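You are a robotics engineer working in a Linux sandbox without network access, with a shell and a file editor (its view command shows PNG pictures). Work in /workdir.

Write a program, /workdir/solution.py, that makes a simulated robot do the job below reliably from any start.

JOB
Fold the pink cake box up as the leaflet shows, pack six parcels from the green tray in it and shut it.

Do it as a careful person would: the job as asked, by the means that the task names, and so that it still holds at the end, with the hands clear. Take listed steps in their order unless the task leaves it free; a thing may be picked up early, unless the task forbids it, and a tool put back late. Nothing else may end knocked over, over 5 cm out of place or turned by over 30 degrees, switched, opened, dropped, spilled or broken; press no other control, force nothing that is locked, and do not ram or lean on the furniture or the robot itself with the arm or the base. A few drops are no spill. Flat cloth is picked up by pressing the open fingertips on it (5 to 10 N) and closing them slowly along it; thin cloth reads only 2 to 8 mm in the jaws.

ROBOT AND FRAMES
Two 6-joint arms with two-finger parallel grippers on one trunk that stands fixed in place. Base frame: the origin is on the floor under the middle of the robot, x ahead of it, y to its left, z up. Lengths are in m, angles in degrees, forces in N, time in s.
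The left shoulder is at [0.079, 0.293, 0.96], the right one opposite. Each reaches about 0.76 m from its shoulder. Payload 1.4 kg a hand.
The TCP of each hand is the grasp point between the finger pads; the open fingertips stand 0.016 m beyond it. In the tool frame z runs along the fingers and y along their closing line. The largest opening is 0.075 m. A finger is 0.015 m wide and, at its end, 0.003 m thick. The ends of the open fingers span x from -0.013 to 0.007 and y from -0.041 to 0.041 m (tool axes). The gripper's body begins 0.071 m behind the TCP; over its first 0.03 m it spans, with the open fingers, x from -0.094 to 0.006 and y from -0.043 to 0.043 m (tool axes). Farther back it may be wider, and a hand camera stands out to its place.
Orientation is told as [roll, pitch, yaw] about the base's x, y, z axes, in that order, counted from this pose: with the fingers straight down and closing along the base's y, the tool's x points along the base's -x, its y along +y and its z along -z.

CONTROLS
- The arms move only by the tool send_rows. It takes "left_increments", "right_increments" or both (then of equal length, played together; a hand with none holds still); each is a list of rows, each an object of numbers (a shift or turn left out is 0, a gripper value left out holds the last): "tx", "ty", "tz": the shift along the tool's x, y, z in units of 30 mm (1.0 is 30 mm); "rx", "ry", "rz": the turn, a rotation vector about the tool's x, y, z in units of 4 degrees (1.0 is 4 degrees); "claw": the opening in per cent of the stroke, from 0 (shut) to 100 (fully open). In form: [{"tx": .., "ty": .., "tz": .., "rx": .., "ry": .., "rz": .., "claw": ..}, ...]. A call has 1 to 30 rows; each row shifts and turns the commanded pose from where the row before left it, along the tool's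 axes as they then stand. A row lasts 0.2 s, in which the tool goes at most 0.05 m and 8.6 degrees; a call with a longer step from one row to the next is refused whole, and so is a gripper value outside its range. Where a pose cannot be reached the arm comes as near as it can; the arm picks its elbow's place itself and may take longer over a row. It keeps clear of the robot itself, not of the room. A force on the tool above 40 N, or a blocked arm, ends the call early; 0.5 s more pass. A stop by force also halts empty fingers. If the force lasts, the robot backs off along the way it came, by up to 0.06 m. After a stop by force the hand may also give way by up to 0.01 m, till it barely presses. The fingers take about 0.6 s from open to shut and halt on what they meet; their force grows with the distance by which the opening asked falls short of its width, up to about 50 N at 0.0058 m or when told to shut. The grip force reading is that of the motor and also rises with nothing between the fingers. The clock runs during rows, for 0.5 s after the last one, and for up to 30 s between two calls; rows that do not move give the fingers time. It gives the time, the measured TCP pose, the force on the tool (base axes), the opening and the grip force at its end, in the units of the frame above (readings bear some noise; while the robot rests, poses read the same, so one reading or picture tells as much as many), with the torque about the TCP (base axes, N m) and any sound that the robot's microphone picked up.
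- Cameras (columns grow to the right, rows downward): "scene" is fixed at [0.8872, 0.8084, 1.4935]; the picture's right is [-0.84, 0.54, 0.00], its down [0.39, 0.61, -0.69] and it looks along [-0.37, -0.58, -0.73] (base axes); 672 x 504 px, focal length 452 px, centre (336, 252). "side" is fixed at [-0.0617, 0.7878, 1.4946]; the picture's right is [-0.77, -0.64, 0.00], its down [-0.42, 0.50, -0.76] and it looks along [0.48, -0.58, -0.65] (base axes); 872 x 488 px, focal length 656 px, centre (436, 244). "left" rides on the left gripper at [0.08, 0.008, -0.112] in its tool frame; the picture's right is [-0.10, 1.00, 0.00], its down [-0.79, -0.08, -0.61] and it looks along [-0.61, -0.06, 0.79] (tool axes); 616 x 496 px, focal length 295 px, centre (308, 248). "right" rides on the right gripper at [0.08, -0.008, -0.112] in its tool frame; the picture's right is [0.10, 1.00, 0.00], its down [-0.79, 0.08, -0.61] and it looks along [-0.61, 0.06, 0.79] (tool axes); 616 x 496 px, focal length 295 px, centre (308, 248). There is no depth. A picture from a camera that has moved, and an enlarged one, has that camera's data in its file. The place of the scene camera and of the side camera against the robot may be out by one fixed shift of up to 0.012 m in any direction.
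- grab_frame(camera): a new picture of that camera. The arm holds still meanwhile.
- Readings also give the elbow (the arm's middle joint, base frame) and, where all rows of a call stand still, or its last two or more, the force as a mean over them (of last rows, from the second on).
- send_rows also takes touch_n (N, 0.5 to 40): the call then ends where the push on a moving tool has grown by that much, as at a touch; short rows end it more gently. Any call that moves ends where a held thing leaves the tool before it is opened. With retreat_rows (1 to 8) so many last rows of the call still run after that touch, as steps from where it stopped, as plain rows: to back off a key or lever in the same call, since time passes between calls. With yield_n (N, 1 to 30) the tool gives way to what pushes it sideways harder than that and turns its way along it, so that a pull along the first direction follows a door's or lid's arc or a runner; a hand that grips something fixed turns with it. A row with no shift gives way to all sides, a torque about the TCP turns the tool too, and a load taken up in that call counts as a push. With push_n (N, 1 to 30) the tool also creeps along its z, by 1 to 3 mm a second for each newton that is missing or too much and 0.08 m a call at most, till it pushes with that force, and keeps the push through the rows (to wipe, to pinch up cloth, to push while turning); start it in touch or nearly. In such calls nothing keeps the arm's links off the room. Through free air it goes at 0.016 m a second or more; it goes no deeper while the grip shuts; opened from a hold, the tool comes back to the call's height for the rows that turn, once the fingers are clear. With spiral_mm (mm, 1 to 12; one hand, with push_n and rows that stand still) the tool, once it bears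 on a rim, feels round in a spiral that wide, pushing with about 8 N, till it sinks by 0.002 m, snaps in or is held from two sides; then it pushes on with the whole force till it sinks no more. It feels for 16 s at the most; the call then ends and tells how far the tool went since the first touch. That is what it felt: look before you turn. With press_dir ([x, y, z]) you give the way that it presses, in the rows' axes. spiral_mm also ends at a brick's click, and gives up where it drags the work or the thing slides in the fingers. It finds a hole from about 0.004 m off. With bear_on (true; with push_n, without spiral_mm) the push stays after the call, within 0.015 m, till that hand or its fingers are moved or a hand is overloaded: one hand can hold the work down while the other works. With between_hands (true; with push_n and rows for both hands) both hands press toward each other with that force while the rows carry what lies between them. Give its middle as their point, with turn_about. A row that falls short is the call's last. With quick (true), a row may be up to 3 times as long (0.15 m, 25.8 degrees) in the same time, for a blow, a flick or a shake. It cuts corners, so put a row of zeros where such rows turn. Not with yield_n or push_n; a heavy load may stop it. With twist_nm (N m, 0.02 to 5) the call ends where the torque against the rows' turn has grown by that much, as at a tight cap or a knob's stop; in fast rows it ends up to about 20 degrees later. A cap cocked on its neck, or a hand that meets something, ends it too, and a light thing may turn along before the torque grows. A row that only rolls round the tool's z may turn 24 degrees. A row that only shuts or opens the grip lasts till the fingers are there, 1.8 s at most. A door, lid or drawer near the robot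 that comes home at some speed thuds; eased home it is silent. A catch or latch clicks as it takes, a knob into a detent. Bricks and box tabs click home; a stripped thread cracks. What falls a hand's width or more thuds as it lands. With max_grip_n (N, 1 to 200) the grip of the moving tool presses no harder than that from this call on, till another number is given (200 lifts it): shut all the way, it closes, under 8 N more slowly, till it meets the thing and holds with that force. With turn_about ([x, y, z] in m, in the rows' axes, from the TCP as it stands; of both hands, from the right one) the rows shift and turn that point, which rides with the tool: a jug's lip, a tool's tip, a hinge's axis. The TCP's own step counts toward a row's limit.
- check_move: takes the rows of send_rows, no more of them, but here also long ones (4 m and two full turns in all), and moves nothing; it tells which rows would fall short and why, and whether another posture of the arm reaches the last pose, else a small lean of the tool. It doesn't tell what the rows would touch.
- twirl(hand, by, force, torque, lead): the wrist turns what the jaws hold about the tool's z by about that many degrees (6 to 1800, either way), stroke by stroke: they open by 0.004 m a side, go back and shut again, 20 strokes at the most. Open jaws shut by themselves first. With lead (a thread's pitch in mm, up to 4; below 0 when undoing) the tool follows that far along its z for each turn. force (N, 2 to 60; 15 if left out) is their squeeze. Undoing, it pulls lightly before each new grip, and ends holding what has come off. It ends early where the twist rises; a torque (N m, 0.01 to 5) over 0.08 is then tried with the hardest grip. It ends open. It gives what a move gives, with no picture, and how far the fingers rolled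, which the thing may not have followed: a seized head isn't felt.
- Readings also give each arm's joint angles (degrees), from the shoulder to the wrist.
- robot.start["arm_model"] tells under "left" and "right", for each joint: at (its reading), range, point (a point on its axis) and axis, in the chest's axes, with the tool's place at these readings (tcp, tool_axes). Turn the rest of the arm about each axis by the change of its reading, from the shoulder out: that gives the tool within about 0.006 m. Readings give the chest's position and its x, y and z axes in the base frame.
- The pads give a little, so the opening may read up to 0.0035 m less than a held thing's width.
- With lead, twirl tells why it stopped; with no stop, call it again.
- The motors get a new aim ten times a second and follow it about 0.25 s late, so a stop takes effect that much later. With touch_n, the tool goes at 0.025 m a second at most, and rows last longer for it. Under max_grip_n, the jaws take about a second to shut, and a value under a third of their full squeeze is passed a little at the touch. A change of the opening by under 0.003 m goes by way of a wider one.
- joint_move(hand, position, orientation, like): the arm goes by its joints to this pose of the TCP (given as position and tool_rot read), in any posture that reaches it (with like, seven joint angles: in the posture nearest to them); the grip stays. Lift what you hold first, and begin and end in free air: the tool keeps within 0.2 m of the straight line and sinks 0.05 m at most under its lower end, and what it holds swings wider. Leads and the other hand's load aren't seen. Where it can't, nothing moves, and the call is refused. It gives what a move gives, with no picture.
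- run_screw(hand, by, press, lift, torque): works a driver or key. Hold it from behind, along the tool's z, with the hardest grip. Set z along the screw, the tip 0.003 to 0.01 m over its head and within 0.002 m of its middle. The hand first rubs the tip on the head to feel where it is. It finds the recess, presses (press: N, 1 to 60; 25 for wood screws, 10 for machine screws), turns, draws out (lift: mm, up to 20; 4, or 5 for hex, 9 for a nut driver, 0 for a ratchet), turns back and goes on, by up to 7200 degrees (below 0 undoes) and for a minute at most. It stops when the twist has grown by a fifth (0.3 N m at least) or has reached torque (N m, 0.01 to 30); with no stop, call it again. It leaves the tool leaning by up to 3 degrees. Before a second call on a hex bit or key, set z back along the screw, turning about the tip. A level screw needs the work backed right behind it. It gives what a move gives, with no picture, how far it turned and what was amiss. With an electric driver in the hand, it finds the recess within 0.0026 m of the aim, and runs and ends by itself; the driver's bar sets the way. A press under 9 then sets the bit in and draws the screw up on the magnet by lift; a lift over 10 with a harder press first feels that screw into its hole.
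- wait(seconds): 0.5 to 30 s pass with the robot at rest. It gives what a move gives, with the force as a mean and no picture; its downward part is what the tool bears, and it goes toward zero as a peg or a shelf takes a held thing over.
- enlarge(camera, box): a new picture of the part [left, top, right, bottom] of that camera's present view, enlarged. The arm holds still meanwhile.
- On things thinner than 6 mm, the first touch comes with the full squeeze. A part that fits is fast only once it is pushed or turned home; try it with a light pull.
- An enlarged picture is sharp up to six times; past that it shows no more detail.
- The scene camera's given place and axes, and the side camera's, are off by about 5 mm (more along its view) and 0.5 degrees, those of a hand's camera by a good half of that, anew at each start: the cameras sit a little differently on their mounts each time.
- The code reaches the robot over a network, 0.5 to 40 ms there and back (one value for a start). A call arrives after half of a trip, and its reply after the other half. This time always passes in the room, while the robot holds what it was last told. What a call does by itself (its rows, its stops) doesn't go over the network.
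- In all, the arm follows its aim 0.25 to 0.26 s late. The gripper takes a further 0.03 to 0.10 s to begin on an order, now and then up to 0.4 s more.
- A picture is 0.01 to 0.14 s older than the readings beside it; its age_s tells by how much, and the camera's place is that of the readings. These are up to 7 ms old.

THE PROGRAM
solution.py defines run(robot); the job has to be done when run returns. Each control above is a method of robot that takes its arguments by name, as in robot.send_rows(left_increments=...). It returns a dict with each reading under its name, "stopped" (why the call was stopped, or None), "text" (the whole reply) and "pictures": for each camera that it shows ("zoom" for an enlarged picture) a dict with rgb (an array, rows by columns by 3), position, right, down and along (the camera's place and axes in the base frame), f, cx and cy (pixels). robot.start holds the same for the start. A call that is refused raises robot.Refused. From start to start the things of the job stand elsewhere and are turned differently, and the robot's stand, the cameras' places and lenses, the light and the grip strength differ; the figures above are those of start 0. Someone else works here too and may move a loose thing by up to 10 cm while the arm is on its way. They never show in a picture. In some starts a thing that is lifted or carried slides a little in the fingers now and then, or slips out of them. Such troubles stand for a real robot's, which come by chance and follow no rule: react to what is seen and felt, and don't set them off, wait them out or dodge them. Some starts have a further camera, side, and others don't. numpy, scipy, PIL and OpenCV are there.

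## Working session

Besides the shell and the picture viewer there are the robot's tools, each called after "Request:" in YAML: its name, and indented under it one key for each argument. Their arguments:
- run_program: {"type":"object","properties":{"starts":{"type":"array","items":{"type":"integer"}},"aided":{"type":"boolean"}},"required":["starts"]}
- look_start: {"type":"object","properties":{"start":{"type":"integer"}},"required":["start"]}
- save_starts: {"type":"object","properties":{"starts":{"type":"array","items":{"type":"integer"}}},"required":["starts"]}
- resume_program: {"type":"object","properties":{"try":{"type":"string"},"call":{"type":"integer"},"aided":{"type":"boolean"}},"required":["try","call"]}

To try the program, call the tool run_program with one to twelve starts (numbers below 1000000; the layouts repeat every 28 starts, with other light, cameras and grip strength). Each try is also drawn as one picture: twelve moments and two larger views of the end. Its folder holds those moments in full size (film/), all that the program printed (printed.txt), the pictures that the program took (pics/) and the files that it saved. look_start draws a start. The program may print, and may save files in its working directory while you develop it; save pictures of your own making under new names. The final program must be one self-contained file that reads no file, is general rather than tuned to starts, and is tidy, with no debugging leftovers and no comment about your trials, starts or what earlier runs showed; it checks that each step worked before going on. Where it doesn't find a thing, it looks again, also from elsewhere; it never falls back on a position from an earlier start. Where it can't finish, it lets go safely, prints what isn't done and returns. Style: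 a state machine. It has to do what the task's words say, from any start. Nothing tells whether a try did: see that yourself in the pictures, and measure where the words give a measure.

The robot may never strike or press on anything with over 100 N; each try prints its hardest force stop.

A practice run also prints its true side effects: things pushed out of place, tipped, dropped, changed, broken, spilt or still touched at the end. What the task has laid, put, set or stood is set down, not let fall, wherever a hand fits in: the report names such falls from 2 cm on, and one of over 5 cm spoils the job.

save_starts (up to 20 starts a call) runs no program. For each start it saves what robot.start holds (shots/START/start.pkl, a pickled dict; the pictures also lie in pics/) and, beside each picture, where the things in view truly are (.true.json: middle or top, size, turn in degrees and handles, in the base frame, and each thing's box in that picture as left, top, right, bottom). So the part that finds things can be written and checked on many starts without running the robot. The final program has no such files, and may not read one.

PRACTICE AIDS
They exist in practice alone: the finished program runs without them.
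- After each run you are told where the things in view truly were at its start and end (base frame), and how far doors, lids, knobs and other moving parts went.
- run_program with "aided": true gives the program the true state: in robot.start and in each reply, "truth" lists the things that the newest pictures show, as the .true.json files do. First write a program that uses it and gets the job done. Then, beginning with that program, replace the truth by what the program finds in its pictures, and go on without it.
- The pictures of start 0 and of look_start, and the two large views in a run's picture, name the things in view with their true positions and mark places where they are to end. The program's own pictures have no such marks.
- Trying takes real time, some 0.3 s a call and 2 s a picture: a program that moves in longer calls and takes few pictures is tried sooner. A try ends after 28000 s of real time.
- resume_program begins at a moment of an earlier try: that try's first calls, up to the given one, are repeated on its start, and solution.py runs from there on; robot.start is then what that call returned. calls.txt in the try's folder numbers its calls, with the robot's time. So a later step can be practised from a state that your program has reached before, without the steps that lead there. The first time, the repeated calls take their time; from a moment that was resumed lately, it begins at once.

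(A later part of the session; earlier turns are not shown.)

```bash
cd /workdir && cat src/1_basics.py src/2_box.py src/3_arm.py
```

```text
"""Fold the pink cake box, pack the six parcels and shut it."""
import re
from itertools import product

import cv2
import numpy as np
from scipy.spatial.transform import Rotation

TABLE = 0.72
UP = np.array([0., 0., 1.])
FINGERS_DOWN = np.diag([-1., 1., -1.])


class Trouble(Exception):
    """A step did not turn out as it should."""


def unit(v):
    v = np.asarray(v, float)
    return v / np.linalg.norm(v)


def turn(vector):
    """Rotation matrix of a rotation vector."""
    return cv2.Rodrigues(np.asarray(vector, float))[0]


def turn_vector(matrix):
    return Rotation.from_matrix(matrix).as_rotvec()


def about(axis, degrees):
    return turn(unit(axis) * np.radians(degrees))


def nearest_rotation(matrix):
    u, _, v = np.linalg.svd(matrix)
    return u @ v


def cross(a, b):
    return a[..., [1, 2, 0]] * b[..., [2, 0, 1]] - a[..., [2, 0, 1]] * b[..., [1, 2, 0]]


def spun(vectors, axis, angles):
    """Vectors turned about a unit axis, each by its own angle."""
    cos, sin = np.cos(angles)[..., None], np.sin(angles)[..., None]
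    return vectors * cos + cross(axis, vectors) * sin + axis * (vectors * axis).sum(-1, keepdims=True) * (1 - cos)


def angle_about(axis, start, end):
    """The turn about a unit axis that takes one vector toward another."""
    return np.arctan2((cross(start, end) * axis).sum(-1), (start * end).sum(-1) - (start @ axis) * (end @ axis))


def mm(*values):
    return np.array(values, float) / 1000



def ray(degrees):
    return np.array([np.cos(np.radians(degrees)), np.sin(np.radians(degrees))])

# ---------------------------------------------------------------- the box
CARD = 0.003


def _mirror(outline):
    return [(-x, y) for x, y in outline[::-1]]


def _both(half):
    return half + _mirror(half)


def _panels():
    """name -> (parent, a point of the hinge, outward direction, outline); flat, in mm."""
    side = [(94.55, -83.2), (143.6, -83.2), (143.6, 83.2), (94.55, 83.2)]
    front_ear = [(97.5, -142), (131.7, -142), (141.7, -122.5), (141.7, -83.2), (97.5, -83.2)]
    back_ear = [(97.5, 83.2), (141.7, 83.2), (141.7, 119.7), (132, 139), (97.5, 139)]
    wing = [(90, 142), (99.5, 144.6), (107, 150), (114.8, 158.7), (123, 172), (131, 187),
            (131, 275), (90, 290.5)]
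    panels = {
        'floor': (None, (0, 0), (0, 1), _both([(94.55, -86.6), (94.55, 86.6)])),
        'front': ('floor', (0, -86.6), (0, -1), _both([(96, -135.7), (96, -91), (94.55, -86.6)])),
        'rim': ('front', (0, -135.7), (0, -1), _both([(92, -142.3), (92, -135.7)])),
        'inner': ('rim', (0, -142.3), (0, -1),
                  _both([(34.6, -188), (36, -191), (68, -191), (69.3, -188), (89.2, -188), (91.7, -142.3)])),
        'back': ('floor', (0, 86.6), (0, 1), _both([(94.5, 86.6), (94.5, 136)])),
        'lid': ('back', (0, 136), (0, 1), _both([(90.3, 136), (90.3, 298)])),
        'tuck': ('lid', (0, 298), (0, 1), _both([(85.3, 298), (74, 338)])),
    }
    for name, sign, flip in (('far', 1, list), ('near', -1, _mirror)):
        panels[name] = ('floor', (sign * 94.55, 0), (sign, 0), flip(side))
        panels[name + ' front ear'] = (name, (0, -83.2), (0, -1), flip(front_ear))
        panels[name + ' back ear'] = (name, (0, 83.2), (0, 1), flip(back_ear))
        panels[name + ' wing'] = ('lid', (sign * 90, 0), (sign, 0), flip(wing))
    return {name: (parent, np.array([*hinge, 0]) / 1000, np.array([*out, 0.]), np.array(outline) / 1000)
            for name, (parent, hinge, out, outline) in panels.items()}


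PANELS = _panels()
SLOTS = [np.array(o) / 1000 for s in ([(33.8, -81.8), (33.8, -77.1), (70.3, -77.1), (70.3, -81.8)],)
         for o in (s, _mirror(s))]


def carried_by(hinges):
    """The panels that move when these creases are folded."""
    moved = set(hinges)
    for name, (parent, *_) in PANELS.items():
        if parent in moved:
            moved.add(name)
    return moved


def inside(outline, points):
    """Which of the points lie within the polygon."""
    x, y = points[:, 0, None], points[:, 1, None]
    (x0, y0), (x1, y1) = outline.T, np.roll(outline, -1, 0).T
    crosses = ((y0 > y) != (y1 > y)) & (x < x0 + (y - y0) * (x1 - x0) / (y1 - y0 + 1e-12))
    return crosses.sum(1) % 2 == 1


def _edge_samples(spacing=0.004):
    """Points along the cut edges: their panel, place and outward normal in the flat blank."""
    owner, place, normal = [], [], []
    for index, (name, (_, _, _, outline)) in enumerate(PANELS.items()):
        for loop in [outline] + (SLOTS if name == 'floor' else []):
            for a, b in zip(loop, np.roll(loop, -1, 0)):
                count = int(np.linalg.norm(b - a) / spacing)
                out = unit([(b - a)[1], (a - b)[0]])
                for t in (np.arange(count) + 0.5) / max(count, 1):
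                    point = a + t * (b - a)
                    beyond = (point + 0.0008 * out)[None]
                    if loop is not outline or not any(inside(p[3], beyond)[0] for p in PANELS.values()):
                        owner.append(index), place.append([*point, 0]), normal.append([*out, 0])
    return np.array(owner), np.array(place), np.array(normal)


EDGE_OWNER, EDGE_PLACE, EDGE_NORMAL = _edge_samples()


def panel_frames(angles):
    """Turn and shift of each panel from the flat blank to the box's frame."""
    frames = {}
    for name, (parent, hinge, out, _) in PANELS.items():
        if parent is None:
            frames[name] = np.eye(3), np.zeros(3)
            continue
        turn, shift = frames[parent]
        fold = turn @ cv2.Rodrigues(np.array([out[1], -out[0], 0]) * np.radians(angles.get(name, 0.)))[0]
        frames[name] = fold, turn @ hinge + shift - fold @ hinge
    return frames


# ---------------------------------------------------------------- the arms
FINGERTIP = 0.016
STROKE = 0.075
TRUNK = 0.15
LINK = 0.045
JOINTS = [0, 1, 3, 4, 5, 6]
# The errors of an arm: a small turn and shift ahead of each joint, each joint's sag per N m,
# and the turn and shift of the camera on its mount.
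ARM_ERRORS = 48
SAG, MOUNT = slice(36, 42), slice(42, 48)
USUAL_SAG = np.radians([0, 0.03, 0.05, 0.5, 0.6, 0])
MOTOR_GIVE = np.radians([0.17, 0.17, 0.14, 3.0, 3.0, 4.5])


def finger_points(side, opening):
    """Corners of a finger in the tool's frame."""
    profile = mm((6, 16, 3), (-7, 16, 3), (6, -14, 8), (-33, -14, 7), (6, -53, 24), (-65, -40, 14),
                 (-94, -48, 22), (-94, -66, 22), (6, -66, 24))
    return np.array([(x, side * (opening / 2 + y), z) for x, z, thick in profile for y in (0, thick)])


def block_points(low, high):
    return mm(*[(x, y, z) for x in (low[0], high[0]) for y in (low[1], high[1]) for z in (low[2], high[2])])


PALM = block_points((-96, -45, -85), (7, 45, -63))
WRIST = block_points((-92, -30, -190), (-14, 30, -85))
STALK = block_points((-20, -20, -134), (100, 20, -98))


def _outline_points(sections, spacing):
    """Points round a body that is given by its cross-sections: z, least and most x, least and most y."""
    sections, points = np.array(sections, float), []
    for z in np.linspace(sections[0, 0], sections[-1, 0], int(np.ptp(sections[:, 0]) / spacing) + 2):
        x0, x1, y0, y1 = (np.interp(z, sections[:, 0], column) for column in sections.T[1:])
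        xs, ys = (np.linspace(a, b, int((b - a) / spacing) + 2) for a, b in ((x0, x1), (y0, y1)))
        points += [(x, y, z) for x in xs for y in ys if x in (x0, x1) or y in (y0, y1) or z == sections[-1, 0]]
    return np.array(points) / 1000


FINGER_SKIN = _outline_points([(-66, -94, 6, 0, 24), (-48, -94, 6, 0, 20), (-40, -65, 6, 0, 17), (-26, -45, 6, 0, 12),
                               (-6, -26, 6, 0, 7), (16, -7, 6, 0, 3)], 9)
BODY_SKIN = np.vstack([_outline_points([(-100, -96, 7, -55, 55), (-64, -96, 7, -55, 55)], 12),
                       _outline_points([(-225, -90, 0, -40, 40), (-100, -90, -5, -35, 35)], 18),
                       _outline_points([(-134, 0, 100, -22, 22), (-96, 0, 100, -22, 22)], 12)])


def hand_skin(opening):
    """Points all over the hand, and the gap that each should keep from other things."""
    finger = FINGER_SKIN + [0, opening / 2, 0]
    points = np.vstack([finger, finger * [1, -1, 1], BODY_SKIN])
    return points, np.clip(0.12 * (FINGERTIP - points[:, 2]) - 0.001, -0.003, 0.01)


class Arm:
    """Kinematics of one arm, as its motors read it and as it truly stands."""

    def __init__(self, name, start, errors):
        model, chest = start['arm_model'][name], np.round(start['chest position'], 3)
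        self.name, self.errors = name, errors
        self.home = np.radians(model['at'])[JOINTS]
        self.limits = np.radians(model['range'])[JOINTS]
        self.points = np.array(model['point'])[JOINTS] + chest
        self.axes = np.array([unit(a) for a in np.array(model['axis'])[JOINTS]])
        self.tcp = np.array(model['tcp']) + chest
        self.tool = nearest_rotation(np.array(model['tool_axes']).T)
        self.read(start)
        self.command = self.reading

    def error_spread(self):
        spread = np.zeros(ARM_ERRORS)
        for i, axis in enumerate(self.axes):
            spread[6 * i:6 * i + 6] = [np.radians(0.3)] * 3 + [0.0008] * 3
        spread[:6] = [np.radians(1.0)] * 3 + [0.003] * 3
        spread[SAG] = np.radians([1e-3, 0.05, 0.15, 0.3, 0.3, 0.1])
        spread[MOUNT] = [np.radians(0.35)] * 3 + [0.004] * 3
        cover = np.diag(spread ** 2)
        for i, axis in enumerate(self.axes):
            cover[6 * i:6 * i + 3, 6 * i:6 * i + 3] += np.outer(axis, axis) * np.radians(1.2 if i < 2 else 2.2) ** 2
        return cover

    def read(self, reply):
        name = self.name
        self.joints = np.radians(reply[name + '_joint angles'])[JOINTS]
        self.reading = (np.array(reply[name + '_position']),
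                        Rotation.from_euler('xyz', reply[name + '_tool_rot'], degrees=True).as_matrix() @ FINGERS_DOWN)
        self.opening = reply[name + '_grip_width']
        self.force = np.array(reply.get(name + '_mean force', reply[name + '_ft_force']))

    def chain(self, joints, errors=None):
        """TCP, tool axes, and for each joint its point, its axis and the axes of the link ahead of it."""
        links, points = np.zeros((6, 3, 3)), np.zeros((6, 3))
        axes, shift = np.eye(3), np.zeros(3)
        for i in range(6):
            links[i], points[i] = axes, axes @ self.points[i] + shift
            if errors is not None:
                points[i] += axes @ errors[6 * i + 3:6 * i + 6]
                axes = axes @ turn(errors[6 * i:6 * i + 3])
            axes = axes @ turn(self.axes[i] * (joints[i] - self.home[i]))
            shift = points[i] - axes @ self.points[i]
        return axes @ self.tcp + shift, axes @ self.tool, points, np.einsum('ijk,ik->ij', links, self.axes), links

    def weight_torques(self, joints):
        tcp, tool, points, axes, _ = self.chain(joints)
        centres = np.array([points[0], (points[1] + points[2]) / 2, (points[2] + points[3]) / 2,
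                            points[4], points[5], tcp + tool @ mm(-40, 0, -100)])
        weights = 9.81 * np.array([0, 1.5, 1.0, 0.45, 0.4, 0.7])
        levers = np.array([weights[i:] @ (centres[i:] - points[i]) for i in range(6)])
        return (cross(levers, -UP) * axes).sum(1)

    def true_chain(self, joints):
        return self.chain(joints + (USUAL_SAG + self.errors[SAG]) * self.weight_torques(joints), self.errors)

    def corrected(self, place, axes):
        """Where a frame on the hand truly is that the motors read at this place."""
        (read_tcp, read_tool), (tcp, tool) = self.chain(self.joints)[:2], self.true_chain(self.joints)[:2]
        change = tool @ read_tool.T
        return tcp + change @ (place - read_tcp), change @ axes

    @property
    def pose(self):
        return self.corrected(*self.reading)

    def reach(self, tcps, tools):
        """Rough joint readings for many poses at once, and the degrees that are left to the nearest limit."""
        (base, shoulder, elbow, wrist, side, roll), (swing, pitch, _, _, yaw, twist) = self.points, self.axes
        crossing = side + yaw * ((roll - side) @ yaw)
        hubs = tcps + tools @ ((crossing - self.tcp) @ self.tool)
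        turns = np.zeros(hubs.shape[:-1] + (6,))
        turns[..., 0] = angle_about(swing, crossing - base, hubs - base)
        centres = base + spun(hubs - base, swing, -turns[..., 0])
        ahead, across = (spun(tools @ (v @ self.tool), swing, -turns[..., 0]) for v in (twist, yaw))
        turns[..., 4] = (np.arcsin(np.clip(ahead @ pitch, -1, 1)) - np.arcsin(twist @ pitch)) * np.sign(cross(yaw, twist) @ pitch)
        bend = angle_about(pitch, spun(twist, yaw, turns[..., 4]), ahead)
        turns[..., 5] = angle_about(twist, yaw, spun(spun(across, pitch, -bend), yaw, -turns[..., 4]))
        span = centres - spun(crossing - wrist, pitch, bend) - shoulder
        upper, lower = elbow - shoulder, wrist - elbow
        cosine = ((span ** 2).sum(-1) - upper @ upper - lower @ lower) / (2 * np.linalg.norm(upper) * np.linalg.norm(lower))
        turns[..., 2] = np.arccos(np.clip(cosine, -1, 1)) - angle_about(pitch, upper, lower)
        turns[..., 1] = angle_about(pitch, upper + spun(lower, pitch, turns[..., 2]), span)
        turns[..., 3] = bend - turns[..., 1] - turns[..., 2]
        offsets = (self.errors[:36].reshape(6, 6)[:, :3] * self.axes).sum(1)
        joints = (self.home + turns - offsets + np.pi) % (2 * np.pi) - np.pi
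        room = np.minimum(np.degrees(joints - self.limits[:, 0]) - [0, 0, 20, 0, 0, 0], np.degrees(self.limits[:, 1] - joints) - [0, 0, 8, 0, 0, 0])
        return joints, np.minimum(room.min(-1), (hubs[..., 0] - TRUNK) * 500)

    def solve(self, tcp, tool, seed=None, margin=2.):
        """Joint readings that bring the hand truly to this pose, or None."""
        low, high = self.limits[:, 0] + np.radians(margin), self.limits[:, 1] - np.radians(margin)
        if seed is None:
            seed = self.reach(tcp, tool)[0]
        joints, last = np.clip(seed, low, high), np.inf
        for _ in range(40):
            place, axes, points, joint_axes, _ = self.true_chain(joints)
            miss = np.r_[tcp - place, 0.2 * turn_vector(tool @ axes.T)]
            size = np.linalg.norm(miss)
            if size < 1e-4:
                return joints
            if abs(last - size) < 2e-5:
                break
            slopes = np.vstack([cross(joint_axes, place - points).T, 0.2 * joint_axes.T])
            step = slopes.T @ np.linalg.solve(slopes @ slopes.T + 5e-5 * np.eye(6), miss)
            joints, last = np.clip(joints + step * min(1, 0.4 / np.abs(step).max()), low, high), size
        return None

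    def pushing(self, joints, force, point):
        """Joint aims with which the soft arm, standing at these angles, pushes so at a point of the tool."""
        tcp, tool, points, axes, _ = self.true_chain(joints)
        return joints + (MOTOR_GIVE + USUAL_SAG) * (cross(axes, tcp + tool @ point - points) @ force)

    def blocks(self, joints=None, opening=None):
        """The hand and forearm as blocks: middle, axes and half size."""
        tcp, tool, points = self.true_chain(self.joints if joints is None else joints)[:3]
        half = 500 * (self.opening if opening is None else opening)
        corners = [((-28, -half - 7, -8), (6, half + 7, 16)), ((-55, -half - 14, -33), (6, half + 14, -8)),
                   ((-96, -half - 24, -66), (7, half + 24, -33)), ((-96, -62, -100), (7, 62, -64)),
                   ((-90, -42, -260), (0, 42, -100)), ((0, -22, -134), (100, 22, -96))]
        blocks = [(tcp + tool @ (mm(*low) + mm(*high)) / 2, tool, (mm(*high) - mm(*low)) / 2) for low, high in corners]
        for start, end in zip(points[2:5], points[3:6]):
            axes = np.linalg.qr(np.column_stack([end - start, UP, [1, 2, 3]]))[0]
            blocks.append(((start + end) / 2, axes, np.array([np.linalg.norm(end - start) / 2, 0, 0]) + LINK))
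        return blocks

    def spine(self, joints):
        """Points along the middle of the links from the elbow on."""
        points = self.true_chain(joints)[2]
        return np.vstack([np.linspace(start, end, count) for start, end, count in zip(points[2:5], points[3:], (8, 3, 3))])

    def hand_parts(self, opening=None):
        opening = self.opening if opening is None else opening
        return [finger_points(1, opening), finger_points(-1, opening), PALM, WRIST, STALK]

    def bodies(self):
        """The arm as convex point clouds in the room, the hand's parts first."""
        tcp, tool, points = self.true_chain(self.joints)[:3]
        ball = np.vstack([np.eye(3), -np.eye(3), block_points((-600,) * 3, (600,) * 3)])
        links = [np.vstack([points[i] + 0.05 * ball, points[i + 1] + 0.05 * ball]) for i in range(1, 5)]
        return [tcp + part @ tool.T for part in self.hand_parts()] + links
```

```bash
cd /workdir && cat src/4_sight.py
```

```text
# ---------------------------------------------------------------- seeing
HINGES = [name for name in PANELS if name != 'floor']
# The state that the pictures keep up to date: errors of both arms and of the scene camera, the box's
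# turn and place, the angles of its creases, and the play in the arm at the latest picture.
ERRORS = {'left': slice(0, 48), 'right': slice(48, 96)}
SCENE, BOX, CREASES, PLAY = slice(96, 102), slice(102, 108), slice(108, 122), slice(122, 128)
STATES = 128
OTHER = {'left': 'right', 'right': 'left'}


def sample(image, pixels):
    pixels = (np.atleast_3d(pixels) if pixels.ndim > 2 else pixels[None]).astype(np.float32) - 0.5
    return cv2.remap(image, pixels[..., 0], pixels[..., 1], cv2.INTER_LINEAR, borderMode=cv2.BORDER_REPLICATE)


class View:
    """A picture, and where its camera stood."""

    def __init__(self, world, camera, picture):
        self.world, self.arm = world, world.arms.get(camera)
        self.rgb, self.f = picture['rgb'], picture['f']
        self.centre = np.array([picture['cx'], picture['cy']])
        self.given = (np.array(picture['position']),
                      nearest_rotation(np.column_stack([picture[k] for k in ('right', 'down', 'along')])))
        self.log = np.log(self.rgb.astype(np.float32) + 25)
        self.pinkness = np.clip(self.log[..., 2] - self.log[..., 1], -0.3, 0.08)
        self.locate()
        self.hidden = self.behind_robot()

    def locate(self):
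        """Update the camera's true pose, and how it turns and shifts with the state."""
        state, slopes = self.world.state, np.zeros((6, STATES))
        if self.arm is None:
            self.axes, self.place = turn(state[SCENE][:3]) @ self.given[1], self.given[0] + state[SCENE][3:]
            slopes[:, SCENE] = np.eye(6)
        else:
            arm, first = self.arm, ERRORS[self.arm.name].start
            place, axes = arm.corrected(*self.given)
            tcp, tool, points, joint_axes, links = arm.true_chain(arm.joints)
            mount, play = arm.errors[MOUNT], state[PLAY]
            place, axes = place + tool @ mount[3:], turn(tool @ mount[:3]) @ axes
            self.place = tcp + turn(play[:3]) @ (place - tcp) + play[3:]
            self.axes = turn(play[:3]) @ axes
            for i, torque in enumerate(arm.weight_torques(arm.joints)):
                k = first + 6 * i
                slopes[:3, k:k + 3] = slopes[3:, k + 3:k + 6] = links[i]
                slopes[3:, k:k + 3] = cross(links[i].T, place - points[i]).T
                slopes[:, first + SAG.start + i] = torque * np.r_[joint_axes[i], cross(joint_axes[i], place - points[i])]
            k = first + MOUNT.start
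            slopes[:3, k:k + 3] = slopes[3:, k + 3:k + 6] = tool
            slopes[:, PLAY] = np.eye(6)
            slopes[3:, PLAY.start:PLAY.start + 3] = cross(np.eye(3), place - tcp).T
        self.slopes = slopes

    def depth(self, points):
        return (points - self.place) @ self.axes[:, 2]

    def project(self, points):
        seen = (points - self.place) @ self.axes
        return self.centre + self.f * seen[..., :2] / np.maximum(seen[..., 2:], 0.004)

    def on_level(self, pixels, height):
        """Where the rays of these pixels meet a level plane."""
        rays = np.concatenate([(pixels - self.centre) / self.f, np.ones_like(pixels[..., :1])], -1) @ self.axes.T
        return self.place + rays * (height - self.place[2]) / np.minimum(rays[..., 2:], -1e-3)

    def pixel_slopes(self, points, normals):
        """Pixels that the points move along the normals for each metre in the room."""
        seen = (points - self.place) @ self.axes
        slope = np.column_stack([normals, -(normals * seen[:, :2]).sum(1) / seen[:, 2]]) * self.f / seen[:, 2:]
        return slope @ self.axes.T

    def behind_robot(self):
        mask = np.zeros(self.rgb.shape[:2], np.uint8)
        for arm in self.world.arms.values():
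            for body in arm.bodies()[:4 if arm is self.arm else None]:
                if (self.depth(body) > 0.02).all() or arm is self.arm:
                    corners = np.clip(self.project(body), -5000, 5000).astype(np.int32)
                    cv2.fillConvexPoly(mask, cv2.convexHull(corners), 1)
        return cv2.dilate(mask, np.ones((13, 13))) > 0

    def shows(self, points):
        """Which of the points lie in the picture and not behind the robot."""
        pixels, (height, width) = self.project(points), self.hidden.shape
        shown = (self.depth(points) > 0.03) & (pixels > 3).all(1) & (pixels < [width - 3, height - 3]).all(1)
        shown[shown] = ~self.hidden[pixels[shown, 1].astype(int), pixels[shown, 0].astype(int)]
        return shown


class World:
    """What is known of the arms' errors and of the box; every picture refines it (a Kalman filter)."""

    def __init__(self, start):
        self.state, self.cover = np.zeros(STATES), np.zeros((STATES, STATES))
        self.arms = {name: Arm(name, start, self.state[part]) for name, part in ERRORS.items()}
        for name, part in ERRORS.items():
            self.cover[part, part] = self.arms[name].error_spread()
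        self.doubt(SCENE, [np.radians(0.6)] * 3 + [0.01] * 3)
        self.doubt(BOX, [1e-3] * 3 + [1e-4] * 3)
        self.doubt(CREASES, [0.3] * len(HINGES))
        self.state[BOX.stop - 1] = TABLE + CARD / 2
        self.blocks = {}

    def doubt(self, part, spread):
        self.cover[part, part] += np.diag(np.square(spread))

    def box_may_move(self, distance, degrees):
        self.doubt(BOX, [0, 0, np.radians(degrees), distance, distance, 0])

    def expect(self, hinge, angle, spread):
        k = CREASES.start + HINGES.index(hinge)
        self.state[k], self.cover[k], self.cover[:, k] = angle, 0, 0
        self.cover[k, k] = spread ** 2

    @property
    def angles(self):
        return dict(zip(HINGES, self.state[CREASES]))

    @property
    def box_axes(self):
        tilt_x, tilt_y, yaw = self.state[BOX][:3]
        return turn([tilt_x, tilt_y, 0]) @ turn([0, 0, yaw])

    @property
    def box_place(self):
        return self.state[BOX][3:].copy()

    def in_room(self, points):
        return self.box_place + np.asarray(points) @ self.box_axes.T

    def in_box(self, points):
        return (np.asarray(points) - self.box_place) @ self.box_axes

    def frames(self, angles=None):
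        axes, place = self.box_axes, self.box_place
        return {name: (axes @ fold, place + axes @ shift)
                for name, (fold, shift) in panel_frames(angles or self.angles).items()}

    def gaps(self, points, ignore=(), angles=None):
        """How far the points are from the table and the things on it."""
        gaps = points[..., 2] - TABLE - CARD
        for name, (fold, shift) in self.frames(angles).items():
            outline = PANELS[name][3]
            if name not in ignore and (outline @ fold[2, :2]).max() + shift[2] > TABLE + 0.006:
                low, high = np.r_[outline.min(0), -CARD / 2], np.r_[outline.max(0), CARD / 2]
                gaps = np.minimum(gaps, gap_to_block((points - shift) @ fold, low, high))
        for place, axes, half in self.blocks.values():
            gaps = np.minimum(gaps, gap_to_block((points - place) @ axes, -half, half))
        return gaps

    def room_for(self, hand, tcps, tools, opening, ignore=(), angles=None, other=None, berth=0.008):
        """For each pose of a hand, the room that it has to spare; below 0 it comes too near to something.

        The other arm is given a berth. It counts where it stands, unless blocks are given in its stead.
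        """
        skin, needed = hand_skin(opening)
        points = tcps[:, None] + skin @ np.swapaxes(tools, 1, 2)
        spare = (self.gaps(points, ignore, angles) - needed).min(1)
        other = self.arms[OTHER[hand]].blocks() if other is None else other
        if other:
            spine = np.array([self.arms[hand].spine(joints) for joints in self.arms[hand].reach(tcps, tools)[0]])
            points, needed = np.hstack([points, spine]), np.r_[needed, [LINK] * spine.shape[1]] + berth
            low, high = points.min((0, 1)), points.max((0, 1))
            for place, axes, half in other:
                if gap_to_block(place, low, high) < np.linalg.norm(half) + 0.08:
                    spare = np.minimum(spare, (gap_to_block((points - place) @ axes, -half, half) - needed).min(1))
        return spare

    def edges(self, view, frames, which=slice(None)):
        """Edge points on the card's face toward the camera: place, pixel, pixel normal, and whether seen."""
        owner = EDGE_OWNER[which]
        folds, shifts = (np.array(v)[owner] for v in zip(*frames.values()))
        points = np.einsum('nij,nj->ni', folds, EDGE_PLACE[which]) + shifts
        outward, face = np.einsum('nij,nj->ni', folds, EDGE_NORMAL[which]), folds[:, :, 2]
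        rays = view.place - points
        facing = (rays * face).sum(1) / np.linalg.norm(rays, axis=1)
        points = points + face * np.sign(facing)[:, None] * CARD / 2
        pixels = view.project(points)
        along = view.project(points + 1e-4 * cross(face, outward)) - pixels
        normals = along[:, ::-1] * [1, -1] / (np.linalg.norm(along, axis=1, keepdims=True) + 1e-12)
        normals *= np.sign((normals * (view.project(points + 1e-4 * outward) - pixels)).sum(1))[:, None]
        seen = view.shows(points) & (np.abs(facing) > 0.1)
        for index, (name, (fold, shift)) in enumerate(frames.items()):
            eye, ends = (view.place - shift) @ fold, (points - shift) @ fold
            through = seen & (owner != index) & (ends[:, 2] * eye[2] < 0)
            share = ends[through, 2:] / (ends[through, 2:] - eye[2])
            seen[through] = ~inside(PANELS[name][3], ends[through] + share * (eye - ends[through]))
        return points, pixels, normals, seen

    def edge_slopes(self, view, frames, points, normals, owner):
        """How far the edge points move along their pixel normals with each part of the state."""
        pull = view.pixel_slopes(points, normals)
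        slopes = -np.hstack([cross(points - view.place, pull), pull]) @ view.slopes
        slopes[:, BOX] = np.hstack([cross(points - self.box_place, pull), pull])
        for index, name in enumerate(PANELS):
            mine = owner == index
            while PANELS[name][0] and mine.any():
                (fold, shift), (parent, hinge, out, _) = frames[name], PANELS[name]
                motion = cross(fold @ cross(out, UP), points[mine] - fold @ hinge - shift)
                slopes[mine, CREASES.start + HINGES.index(name)] = np.radians((motion * pull[mine]).sum(1))
                name = parent
        return slopes

    def fresh_play(self):
        self.state[PLAY], self.cover[PLAY], self.cover[:, PLAY] = 0, 0, 0
        self.doubt(PLAY, [np.radians(0.12)] * 3 + [0.0004] * 3)

    def fit_box(self, view, reaches=(12, 12, 8, 8, 5, 5, 3, 3, 3)):
        """Lay the model's edges on those in the picture. Returns the share found and the number looked for."""
        self.fresh_play()
        before, known = self.state.copy(), np.linalg.inv(self.cover)
        pinkness = cv2.GaussianBlur(view.pinkness, (0, 0), 2)
        blue = cv2.GaussianBlur(view.log[..., 2], (0, 0), 0.7)
        for reach in reaches:
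            view.locate()
            frames = self.frames()
            points, pixels, normals, seen = self.edges(view, frames)
            if seen.sum() < 20:
                self.state[:] = before
                return 0., 0
            image, clear = (pinkness, 0.02) if reach > 6 else (blue, 0.05)
            offsets, strengths = find_steps(image, pixels[seen], normals[seen], reach)
            slopes = self.edge_slopes(view, frames, points[seen], normals[seen], EDGE_OWNER[seen])
            trust, step = np.clip(strengths / clear, 0, 1), np.zeros(STATES)
            for _ in range(5):
                misses = offsets - slopes @ step
                weights = trust / (1 + (4 * misses / reach) ** 2) ** 2 / (reach / 2.5) ** 2
                information = known + slopes.T @ (slopes * weights[:, None])
                step = np.linalg.solve(information, slopes.T @ (weights * offsets) - known @ (self.state - before))
            self.state += step
        self.cover = np.linalg.inv(information)
        self.cover = (self.cover + self.cover.T) / 2
        view.locate()
        return np.mean((np.abs(misses) < 1.2) & (trust > 0.5)), seen.sum()

    def search_box(self, view, distance, degrees, loose):
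        """Try places and turns of the box, then angles of the loose creases, for the best match with the picture."""
        cardness = cv2.GaussianBlur(view.pinkness / 0.15 + view.log[..., 2] / 0.6, (0, 0), 1.3)

        def match(pixels, normals):
            contrast = sample(cardness, pixels - 3 * normals) - sample(cardness, pixels + 3 * normals)
            return (np.clip(contrast, -0.3, 1) - 0.25).sum(-1)

        moved = np.isin(EDGE_OWNER, [list(PANELS).index(name) for name in carried_by(loose)])
        points, _, normals, seen = self.edges(view, self.frames(), ~moved)
        if distance and seen.sum() > 20:
            points, normals = (v[seen][::1 + seen.sum() // 150] for v in (points, normals))
            steps, middle, best = np.arange(-distance, distance + 1e-4, 0.002), points.mean(0), (-np.inf,)
            shifts = np.stack(np.meshgrid(steps, steps, [0.]), -1).reshape(-1, 3)
            for yaw in np.arange(-degrees, degrees + 0.1):
                turned = middle + (points - middle) @ about(UP, yaw).T
                scores = (match(view.project(turned + shifts[:, None]), normals)
                          - 5 * np.linalg.norm(shifts, axis=1) / distance - 5 * abs(yaw) / degrees)
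                if scores.max() > best[0]:
                    best = scores.max(), shifts[scores.argmax()], yaw
            self.state[BOX][3:] = middle + about(UP, best[2]) @ (self.box_place - middle) + best[1]
            self.state[BOX][2] += np.radians(best[2])
            self.box_may_move(0.004, 1.5)
        for hinge, (least, most) in loose.items():
            mine = np.isin(EDGE_OWNER, [list(PANELS).index(name) for name in carried_by([hinge])])

            def score(angle):
                _, pixels, normals, seen = self.edges(view, self.frames({**self.angles, hinge: angle}), mine)
                return match(pixels[seen], normals[seen])[0] if seen.any() else -5.

            self.expect(hinge, max(np.arange(least, most + 0.1, 2), key=score), 4)

    def aim_roughly(self, view, degrees):
        """Turn a camera of uncertain aim till the card's outline falls on pink."""
        pinkness = cv2.GaussianBlur(view.pinkness, (0, 0), 2.5)
        _, pixels, normals, seen = self.edges(view, self.frames())
        rays = np.column_stack([(pixels[seen] - view.centre) / view.f, np.ones(seen.sum())])
        steps = np.radians(np.arange(-degrees, degrees + 0.1))

        def score(change):
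            turned = rays @ turn(change)
            moved = view.centre + view.f * turned[:, :2] / turned[:, 2:]
            return (sample(pinkness, moved - 4 * normals[seen]) - sample(pinkness, moved + 4 * normals[seen])).sum()

        if seen.sum() > 20:
            best = max(((a, b, c) for a in steps for b in steps for c in np.radians([-3, 0, 3])), key=score)
            self.measure(view.slopes[:3], view.axes @ best, np.radians(1.5))
            view.locate()

    def measure(self, slopes, misses, spread):
        gain = self.cover @ slopes.T @ np.linalg.inv(slopes @ self.cover @ slopes.T + spread ** 2 * np.eye(len(misses)))
        self.state += gain @ misses
        self.cover = self.cover - gain @ slopes @ self.cover

    def fit_fingertips(self, view):
        """Find the open fingertips in a hand's own picture: they tell how its camera is mounted."""
        arm, found = view.arm, 0
        grey = cv2.GaussianBlur(view.log.mean(2), (0, 0), 0.8)
        for side in (1, -1):
            self.fresh_play()
            view.locate()
            tcp, tool = arm.pose
            corners = (mm((5, 7.2, -10), (5, 2.7, 15), (5, 2, 16), (5, 0.4, 16), (4, 0, 16), (-6, 0, 16), (-18, 0, 3))
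                       + [0, arm.opening / 2, 0]) * [1, side, 1]
            pixels = view.project(tcp + corners @ tool.T)
            line = np.vstack([np.linspace(a, b, n + 2)[1:-1] for a, b, n in zip(pixels, pixels[1:], (10, 2, 4, 2, 6, 4))])
            normals = np.vstack([[unit([(b - a)[1], (a - b)[0]])] * n
                                 for a, b, n in zip(pixels, pixels[1:], (10, 2, 4, 2, 6, 4))]) * -side
            shift = np.zeros(2)
            for reach, pitch in ((24, 1), (1.5, 0.125)):
                shifts = shift + np.stack(np.meshgrid(*[np.arange(-reach, reach + 0.01, pitch)] * 2), -1).reshape(-1, 2)
                moved = line + shifts[:, None]
                contrast = sample(grey, moved + normals) - sample(grey, moved - normals)
                score = np.minimum(contrast, 0.25 if pitch == 1 else 9).mean(1)
                shift = shifts[score.argmax()]
            if np.percentile(contrast[score.argmax()], 15) > 0.15:
                apex = np.repeat([tcp + tool @ corners[2]], 2, 0)
                pull = view.pixel_slopes(apex, np.eye(2))
                slopes, k = np.zeros((2, STATES)), ERRORS[arm.name].start + MOUNT.start
                slopes[:, k:k + 6] = -np.hstack([cross(apex - view.place, pull) @ tool, pull @ tool])
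                self.measure(slopes, shift, 0.5)
                found += 1
        view.locate()
        return found


def gap_to_block(points, low, high):
    beyond = np.maximum(low - points, points - high)
    return np.linalg.norm(np.maximum(beyond, 0), axis=-1) + np.minimum(beyond.max(-1), 0)


def find_steps(image, pixels, normals, reach):
    """Along each normal, how far off the image falls most steeply, and by how much."""
    steps = np.arange(-reach, reach + 0.1, 0.5)
    profile = sample(image, pixels[:, None] + steps[:, None] * normals[:, None])
    falls, steps = profile[:, :-2] - profile[:, 2:], steps[1:-1]
    best = np.clip((falls * np.exp(-0.5 * (steps / reach) ** 2)).argmax(1), 1, len(steps) - 2)
    left, middle, right = (falls[np.arange(len(best)), best + k] for k in (-1, 0, 1))
    between = np.clip(0.5 * (left - right) / np.minimum(left - 2 * middle + right, -1e-9), -1, 1)
    return steps[best] + 0.5 * between, middle


def table_grid(pitch):
    """Points of a map of the table, rows along x and columns along y."""
    x, y = np.meshgrid(np.arange(0.0, 0.96, pitch), np.arange(-0.7, 0.85, pitch), indexing='ij')
    return np.stack([x, y, np.full_like(x, TABLE + CARD)], -1)


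def find_blank(views, pitch=0.005):
    """Place, turn and quality of the flat blank's best match in a map of what is pink."""
    grid = table_grid(pitch)
    votes = np.zeros(grid.shape[:2], np.float32)
    for view in views:
        red, green, blue = np.moveaxis(sample(view.log, view.project(grid)), -1, 0)
        pink = np.minimum((blue - green + 0.08) / 0.1, (red - green - 0.05) / 0.1)
        pink = np.where(green > np.log(262), (blue - green + 0.05) / 0.05, pink)
        votes += np.clip(pink, -1, 1) * view.shows(grid.reshape(-1, 3)).reshape(votes.shape)
    votes, half, best = np.clip(votes, -1, 1), int(0.37 / pitch), (-np.inf,)
    padded = np.pad(votes, half)
    for yaw in range(0, 360, 3):
        shape = np.zeros((2 * half + 1,) * 2, np.uint8)
        for *_, outline in PANELS.values():
            corners = outline @ about(UP, yaw)[:2, :2].T / pitch + half
            cv2.fillPoly(shape, [np.round(corners[:, ::-1] * 16).astype(np.int32)], 1, shift=4)
        stencil = 2 * shape.astype(np.float32) - cv2.dilate(shape, np.ones((9, 9)))
        scores = cv2.matchTemplate(padded, stencil, cv2.TM_CCORR) / np.abs(stencil).sum()
        if scores.max() > best[0]:
            best = scores.max(), grid[np.unravel_index(scores.argmax(), scores.shape)], yaw
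    return best[1], (best[2] + 180) % 360 - 180, best[0]
```

```bash
cd /workdir && cat src/6_motion.py
```

```text
# ---------------------------------------------------------------- moving
def between(start, end, share):
    (p0, r0), (p1, r1) = start, end
    return p0 + share * (p1 - p0), r0 @ turn(share * turn_vector(r0.T @ r1))


def pose_gap(start, end):
    return np.linalg.norm(end[0] - start[0]), np.degrees(np.linalg.norm(turn_vector(start[1].T @ end[1])))


def held(values, k):
    return values[min(k, len(values) - 1)]


def raised(pose, height):
    return pose[0] + height * UP, pose[1]


class Mover:
    """Takes true poses of the hands and turns them into rows."""

    def __init__(self, robot, world):
        self.robot, self.world, self.arms = robot, world, world.arms
        self.aims = {name: arm.joints.copy() for name, arm in self.arms.items()}
        self.trims = {name: np.zeros(3) for name in self.arms}
        self.reply, self.adrift = robot.start, set()

    def call(self, control, **arguments):
        reply = getattr(self.robot, control)(**arguments)
        if 'left_position' in reply:
            self.reply = reply
            for arm in self.arms.values():
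                arm.read(reply)
        return reply

    def rest(self, seconds=0.5):
        self.call('wait', seconds=seconds)

    def view(self, camera):
        return View(self.world, camera, self.call('grab_frame', camera=camera)['pictures'][camera])

    def squeeze(self, name):
        return self.reply[name + '_finger_force']

    def aim(self, name):
        """The true pose that the hand was last sent to."""
        return self.arms[name].true_chain(self.aims[name])[:2]

    def resume_from_reading(self, name):
        arm = self.arms[name]
        arm.command, self.aims[name], self.trims[name] = arm.reading, arm.joints.copy(), np.zeros(3)

    def realign(self, name):
        """After a row that fell short, the commanded pose is unknown; a move by the joints sets it afresh."""
        self.resume_from_reading(name)
        command, reply = self.arms[name].command, self.reply
        try:
            self.call('joint_move', hand=name, position=reply[name + '_position'],
                      orientation=reply[name + '_tool_rot'], like=reply[name + '_joint angles'])
        except self.robot.Refused:
            self.adrift.add(name)
            return
        self.arms[name].command = command
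        self.adrift.discard(name)

    def along_lines(self, name, poses, speed=0.1, seed=None):
        """Joint angles for each row of a way along straight lines through the poses."""
        arm, joints = self.arms[name], self.aims[name] if seed is None else seed
        way, start = [], arm.true_chain(joints)[:2]
        for end in poses:
            distance, degrees = pose_gap(start, end)
            count = max(1, int(np.ceil(max(distance / (0.2 * speed), degrees / min(7., 100 * speed)) - 0.05)))
            for share in np.arange(1, count + 1) / count:
                last, joints = joints, arm.solve(*between(start, end, share), joints)
                if joints is None or np.abs(joints - last).max() > 0.6:
                    raise Trouble(f'the {name} hand cannot reach {np.round(end[0], 3)}')
                way.append(joints)
            start = end
        return way

    def along_joints(self, name, start, end):
        chain, way = self.arms[name].chain, [start]
        for share in np.linspace(0, 1, 121)[1:]:
            joints = start + share * (end - start)
            distance, degrees = pose_gap(chain(way[-1])[:2], chain(joints)[:2])
            if distance > 0.036 or degrees > 6 or share == 1:
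                way.append(joints)
        return way[1:]

    def rows_to(self, name, joints, claw):
        """The row that takes the commanded pose to these joint angles."""
        arm, self.aims[name] = self.arms[name], joints
        (p0, r0), (p1, r1) = arm.command, arm.chain(joints)[:2]
        distance, degrees = pose_gap((p0, r0), (p1 + self.trims[name], r1))
        p1, r1 = arm.command = between((p0, r0), (p1 + self.trims[name], r1), 1 / max(1, distance / 0.049, degrees / 8.5))
        values = np.r_[(p1 - p0) @ r0 / 0.03, np.degrees(turn_vector(r0.T @ r1)) / 4]
        row = dict(zip(('tx', 'ty', 'tz', 'rx', 'ry', 'rz'), map(float, values)))
        if claw is not None:
            row['claw'] = float(np.clip(100 * claw / STROKE, 0, 100))
        return row

    def play(self, ways, claws=None, carrying=False, **options):
        """Send the hands along their ways of joint angles together. Returns why they were stopped, if so.

        Card that gives way between the jaws is reported as a lost load; unless a load is carried, the rows go on.
        """
        length, done = max(map(len, ways.values())), 0
        claws = {name: np.atleast_1d(claw) for name, claw in (claws or {}).items()}
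        while done < length:
            rows = {name + '_increments': [self.rows_to(name, held(way, k), held(claws.get(name, [None]), k))
                                           for k in range(done, min(done + 30, length))] for name, way in ways.items()}
            reply = self.call('send_rows', **rows, **options)
            if reply['stopped']:
                ways = {**{name: [aim] for name, aim in self.aims.items()}, **ways}
                for name in self.arms:
                    self.resume_from_reading(name)
                row = re.search(r'row (\d+)', reply['stopped'])
                if carrying or not row or 'left the tool' not in reply['stopped']:
                    return reply['stopped']
                done += max(int(row[1]) - 1, 1)
                continue
            for name in ways:
                distance, degrees = pose_gap(self.arms[name].command, self.arms[name].reading)
                if 'out of reach' in reply['text'] or distance > 0.09 or degrees > 28:
                    self.realign(name)
                    return 'the arm did not follow'
            done += 30
        return None

    def line(self, name, poses, speed=0.1, opening=None, **options):
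        claws = None if opening is None else {name: opening}
        return self.play({name: self.along_lines(name, poses, speed)}, claws, **options)

    def grip(self, name, opening, **options):
        return self.play({name: [self.aims[name]]}, {name: opening}, **options)

    def way_through(self, name, poses, pushes=None):
        """A row for each pose; a push is a force and the point of the tool that is to give it."""
        arm, joints, way = self.arms[name], self.aims[name], []
        for k, pose in enumerate(poses):
            joints = arm.solve(*pose, joints)
            if joints is None:
                raise Trouble(f'the {name} hand cannot reach {np.round(pose[0], 3)}')
            way.append(arm.pushing(joints, *held(pushes, k)) if pushes else joints)
        return way

    def follow(self, name, poses, openings=None, pushes=None, **options):
        claws = None if openings is None else {name: openings}
        return self.play({name: self.way_through(name, poses, pushes)}, claws, **options)

    def way_to(self, name, pose, opening):
        """Up, over by the joints, and down to the pose; no higher than it needs to be."""
        arm, goal = self.arms[name], self.arms[name].solve(*pose)
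        if goal is None:
            raise Trouble(f'the {name} hand cannot reach {np.round(pose[0], 3)}')
        margin = min(0.02, 0.003 + 0.15 * pose_gap(self.aim(name), pose)[0] + 0.02 * np.abs(goal - self.aims[name]).max())
        for height in (0, 0.08, 0.12, 0.17, 0.23, 0.3):
            up, down = self.way_up(name, self.aims[name], height), self.way_up(name, goal, height)
            over = self.along_joints(name, up[-1], down[-1])
            tcps, tools = map(np.array, zip(*(arm.true_chain(joints)[:2] for joints in [up[-1]] + over)))
            if self.world.room_for(name, tcps, tools, max(opening, arm.opening)).min() > margin:
                break
        return up[1:] + over + down[-2::-1]

    def way_up(self, name, joints, height):
        arm, way = self.arms[name], [joints]
        tcp, tool = arm.true_chain(joints)[:2]
        rise = TABLE + height - tcp[2]
        for lift in np.linspace(0, rise, int(np.ceil(max(rise, 0) / 0.025)) + 1)[1:]:
            higher = arm.solve(tcp + lift * UP, tool, way[-1], np.array([3, 3, 20, 3, 3, 3]))
            way.append(way[-1] + [0, -0.06, 0, 0, 0, 0] if higher is None else higher)
        return way

    def travel(self, name, pose, opening=None):
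        if name in self.adrift:
            self.realign(name)
        way = self.way_to(name, pose, self.arms[name].opening if opening is None else opening)
        return self.play({name: way + way[-1:]}, None if opening is None else {name: opening}, max_grip_n=200)

    def settle(self, name, pose, within=0.0008, tries=4):
        """Make up for friction and sag till the free hand truly stands at the pose."""
        arm = self.arms[name]
        for _ in range(tries):
            miss = pose[0] - arm.pose[0]
            if np.linalg.norm(miss) < within:
                break
            self.trims[name] = self.trims[name] + 0.8 * np.clip(self.aim(name)[0] - arm.pose[0], -0.01, 0.01)
            self.line(name, [pose, pose])
        return np.linalg.norm(pose[0] - arm.pose[0])


TIP = mm(0, 0, 16)


def stances(lean=(0, 0), spread=(0, 12, 24, 36), headings=range(-180, 180, 20)):
    """Ways to hold a hand, each with its departure from the wanted lean (degrees toward x and y)."""
    for size in spread:
        for direction in range(0, 360, 45 if size else 360):
            x, y = np.add(lean, size * ray(direction))
            for heading in headings:
                yield size, turn(np.radians([y, -x, 0])) @ about(UP, heading) @ FINGERS_DOWN


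def handiest(world, hand, motions, opening, room=0.012, **scene):
    """Of these motions (cost, TCPs, tool axes and whatever else), the one that suits the arm best, or None."""
    arm, motions = world.arms[hand], list(motions)
    costs, tcps, tools = (np.array(column) for column in list(zip(*motions))[:3])
    joints, slack = arm.reach(tcps, tools)
    slack = np.where(np.abs(np.diff(joints, axis=1, prepend=joints[:, :1])).max((1, 2)) < 1.5, slack.min(1), -1)
    worths = np.minimum(slack, 22) - costs - 1.5 * np.abs(joints[:, 0] - arm.joints).max(1)
    best, chosen = -np.inf, None
    for k in np.argsort(-worths):
        if worths[k] <= best:
            break
        if slack[k] > 4:
            spare = world.room_for(hand, tcps[k], tools[k], opening, **scene).min()
            if spare > 0 and (worth := worths[k] - 1500 * max(room - spare, 0)) > best:
                best, chosen = worth, motions[k]
    return chosen
```

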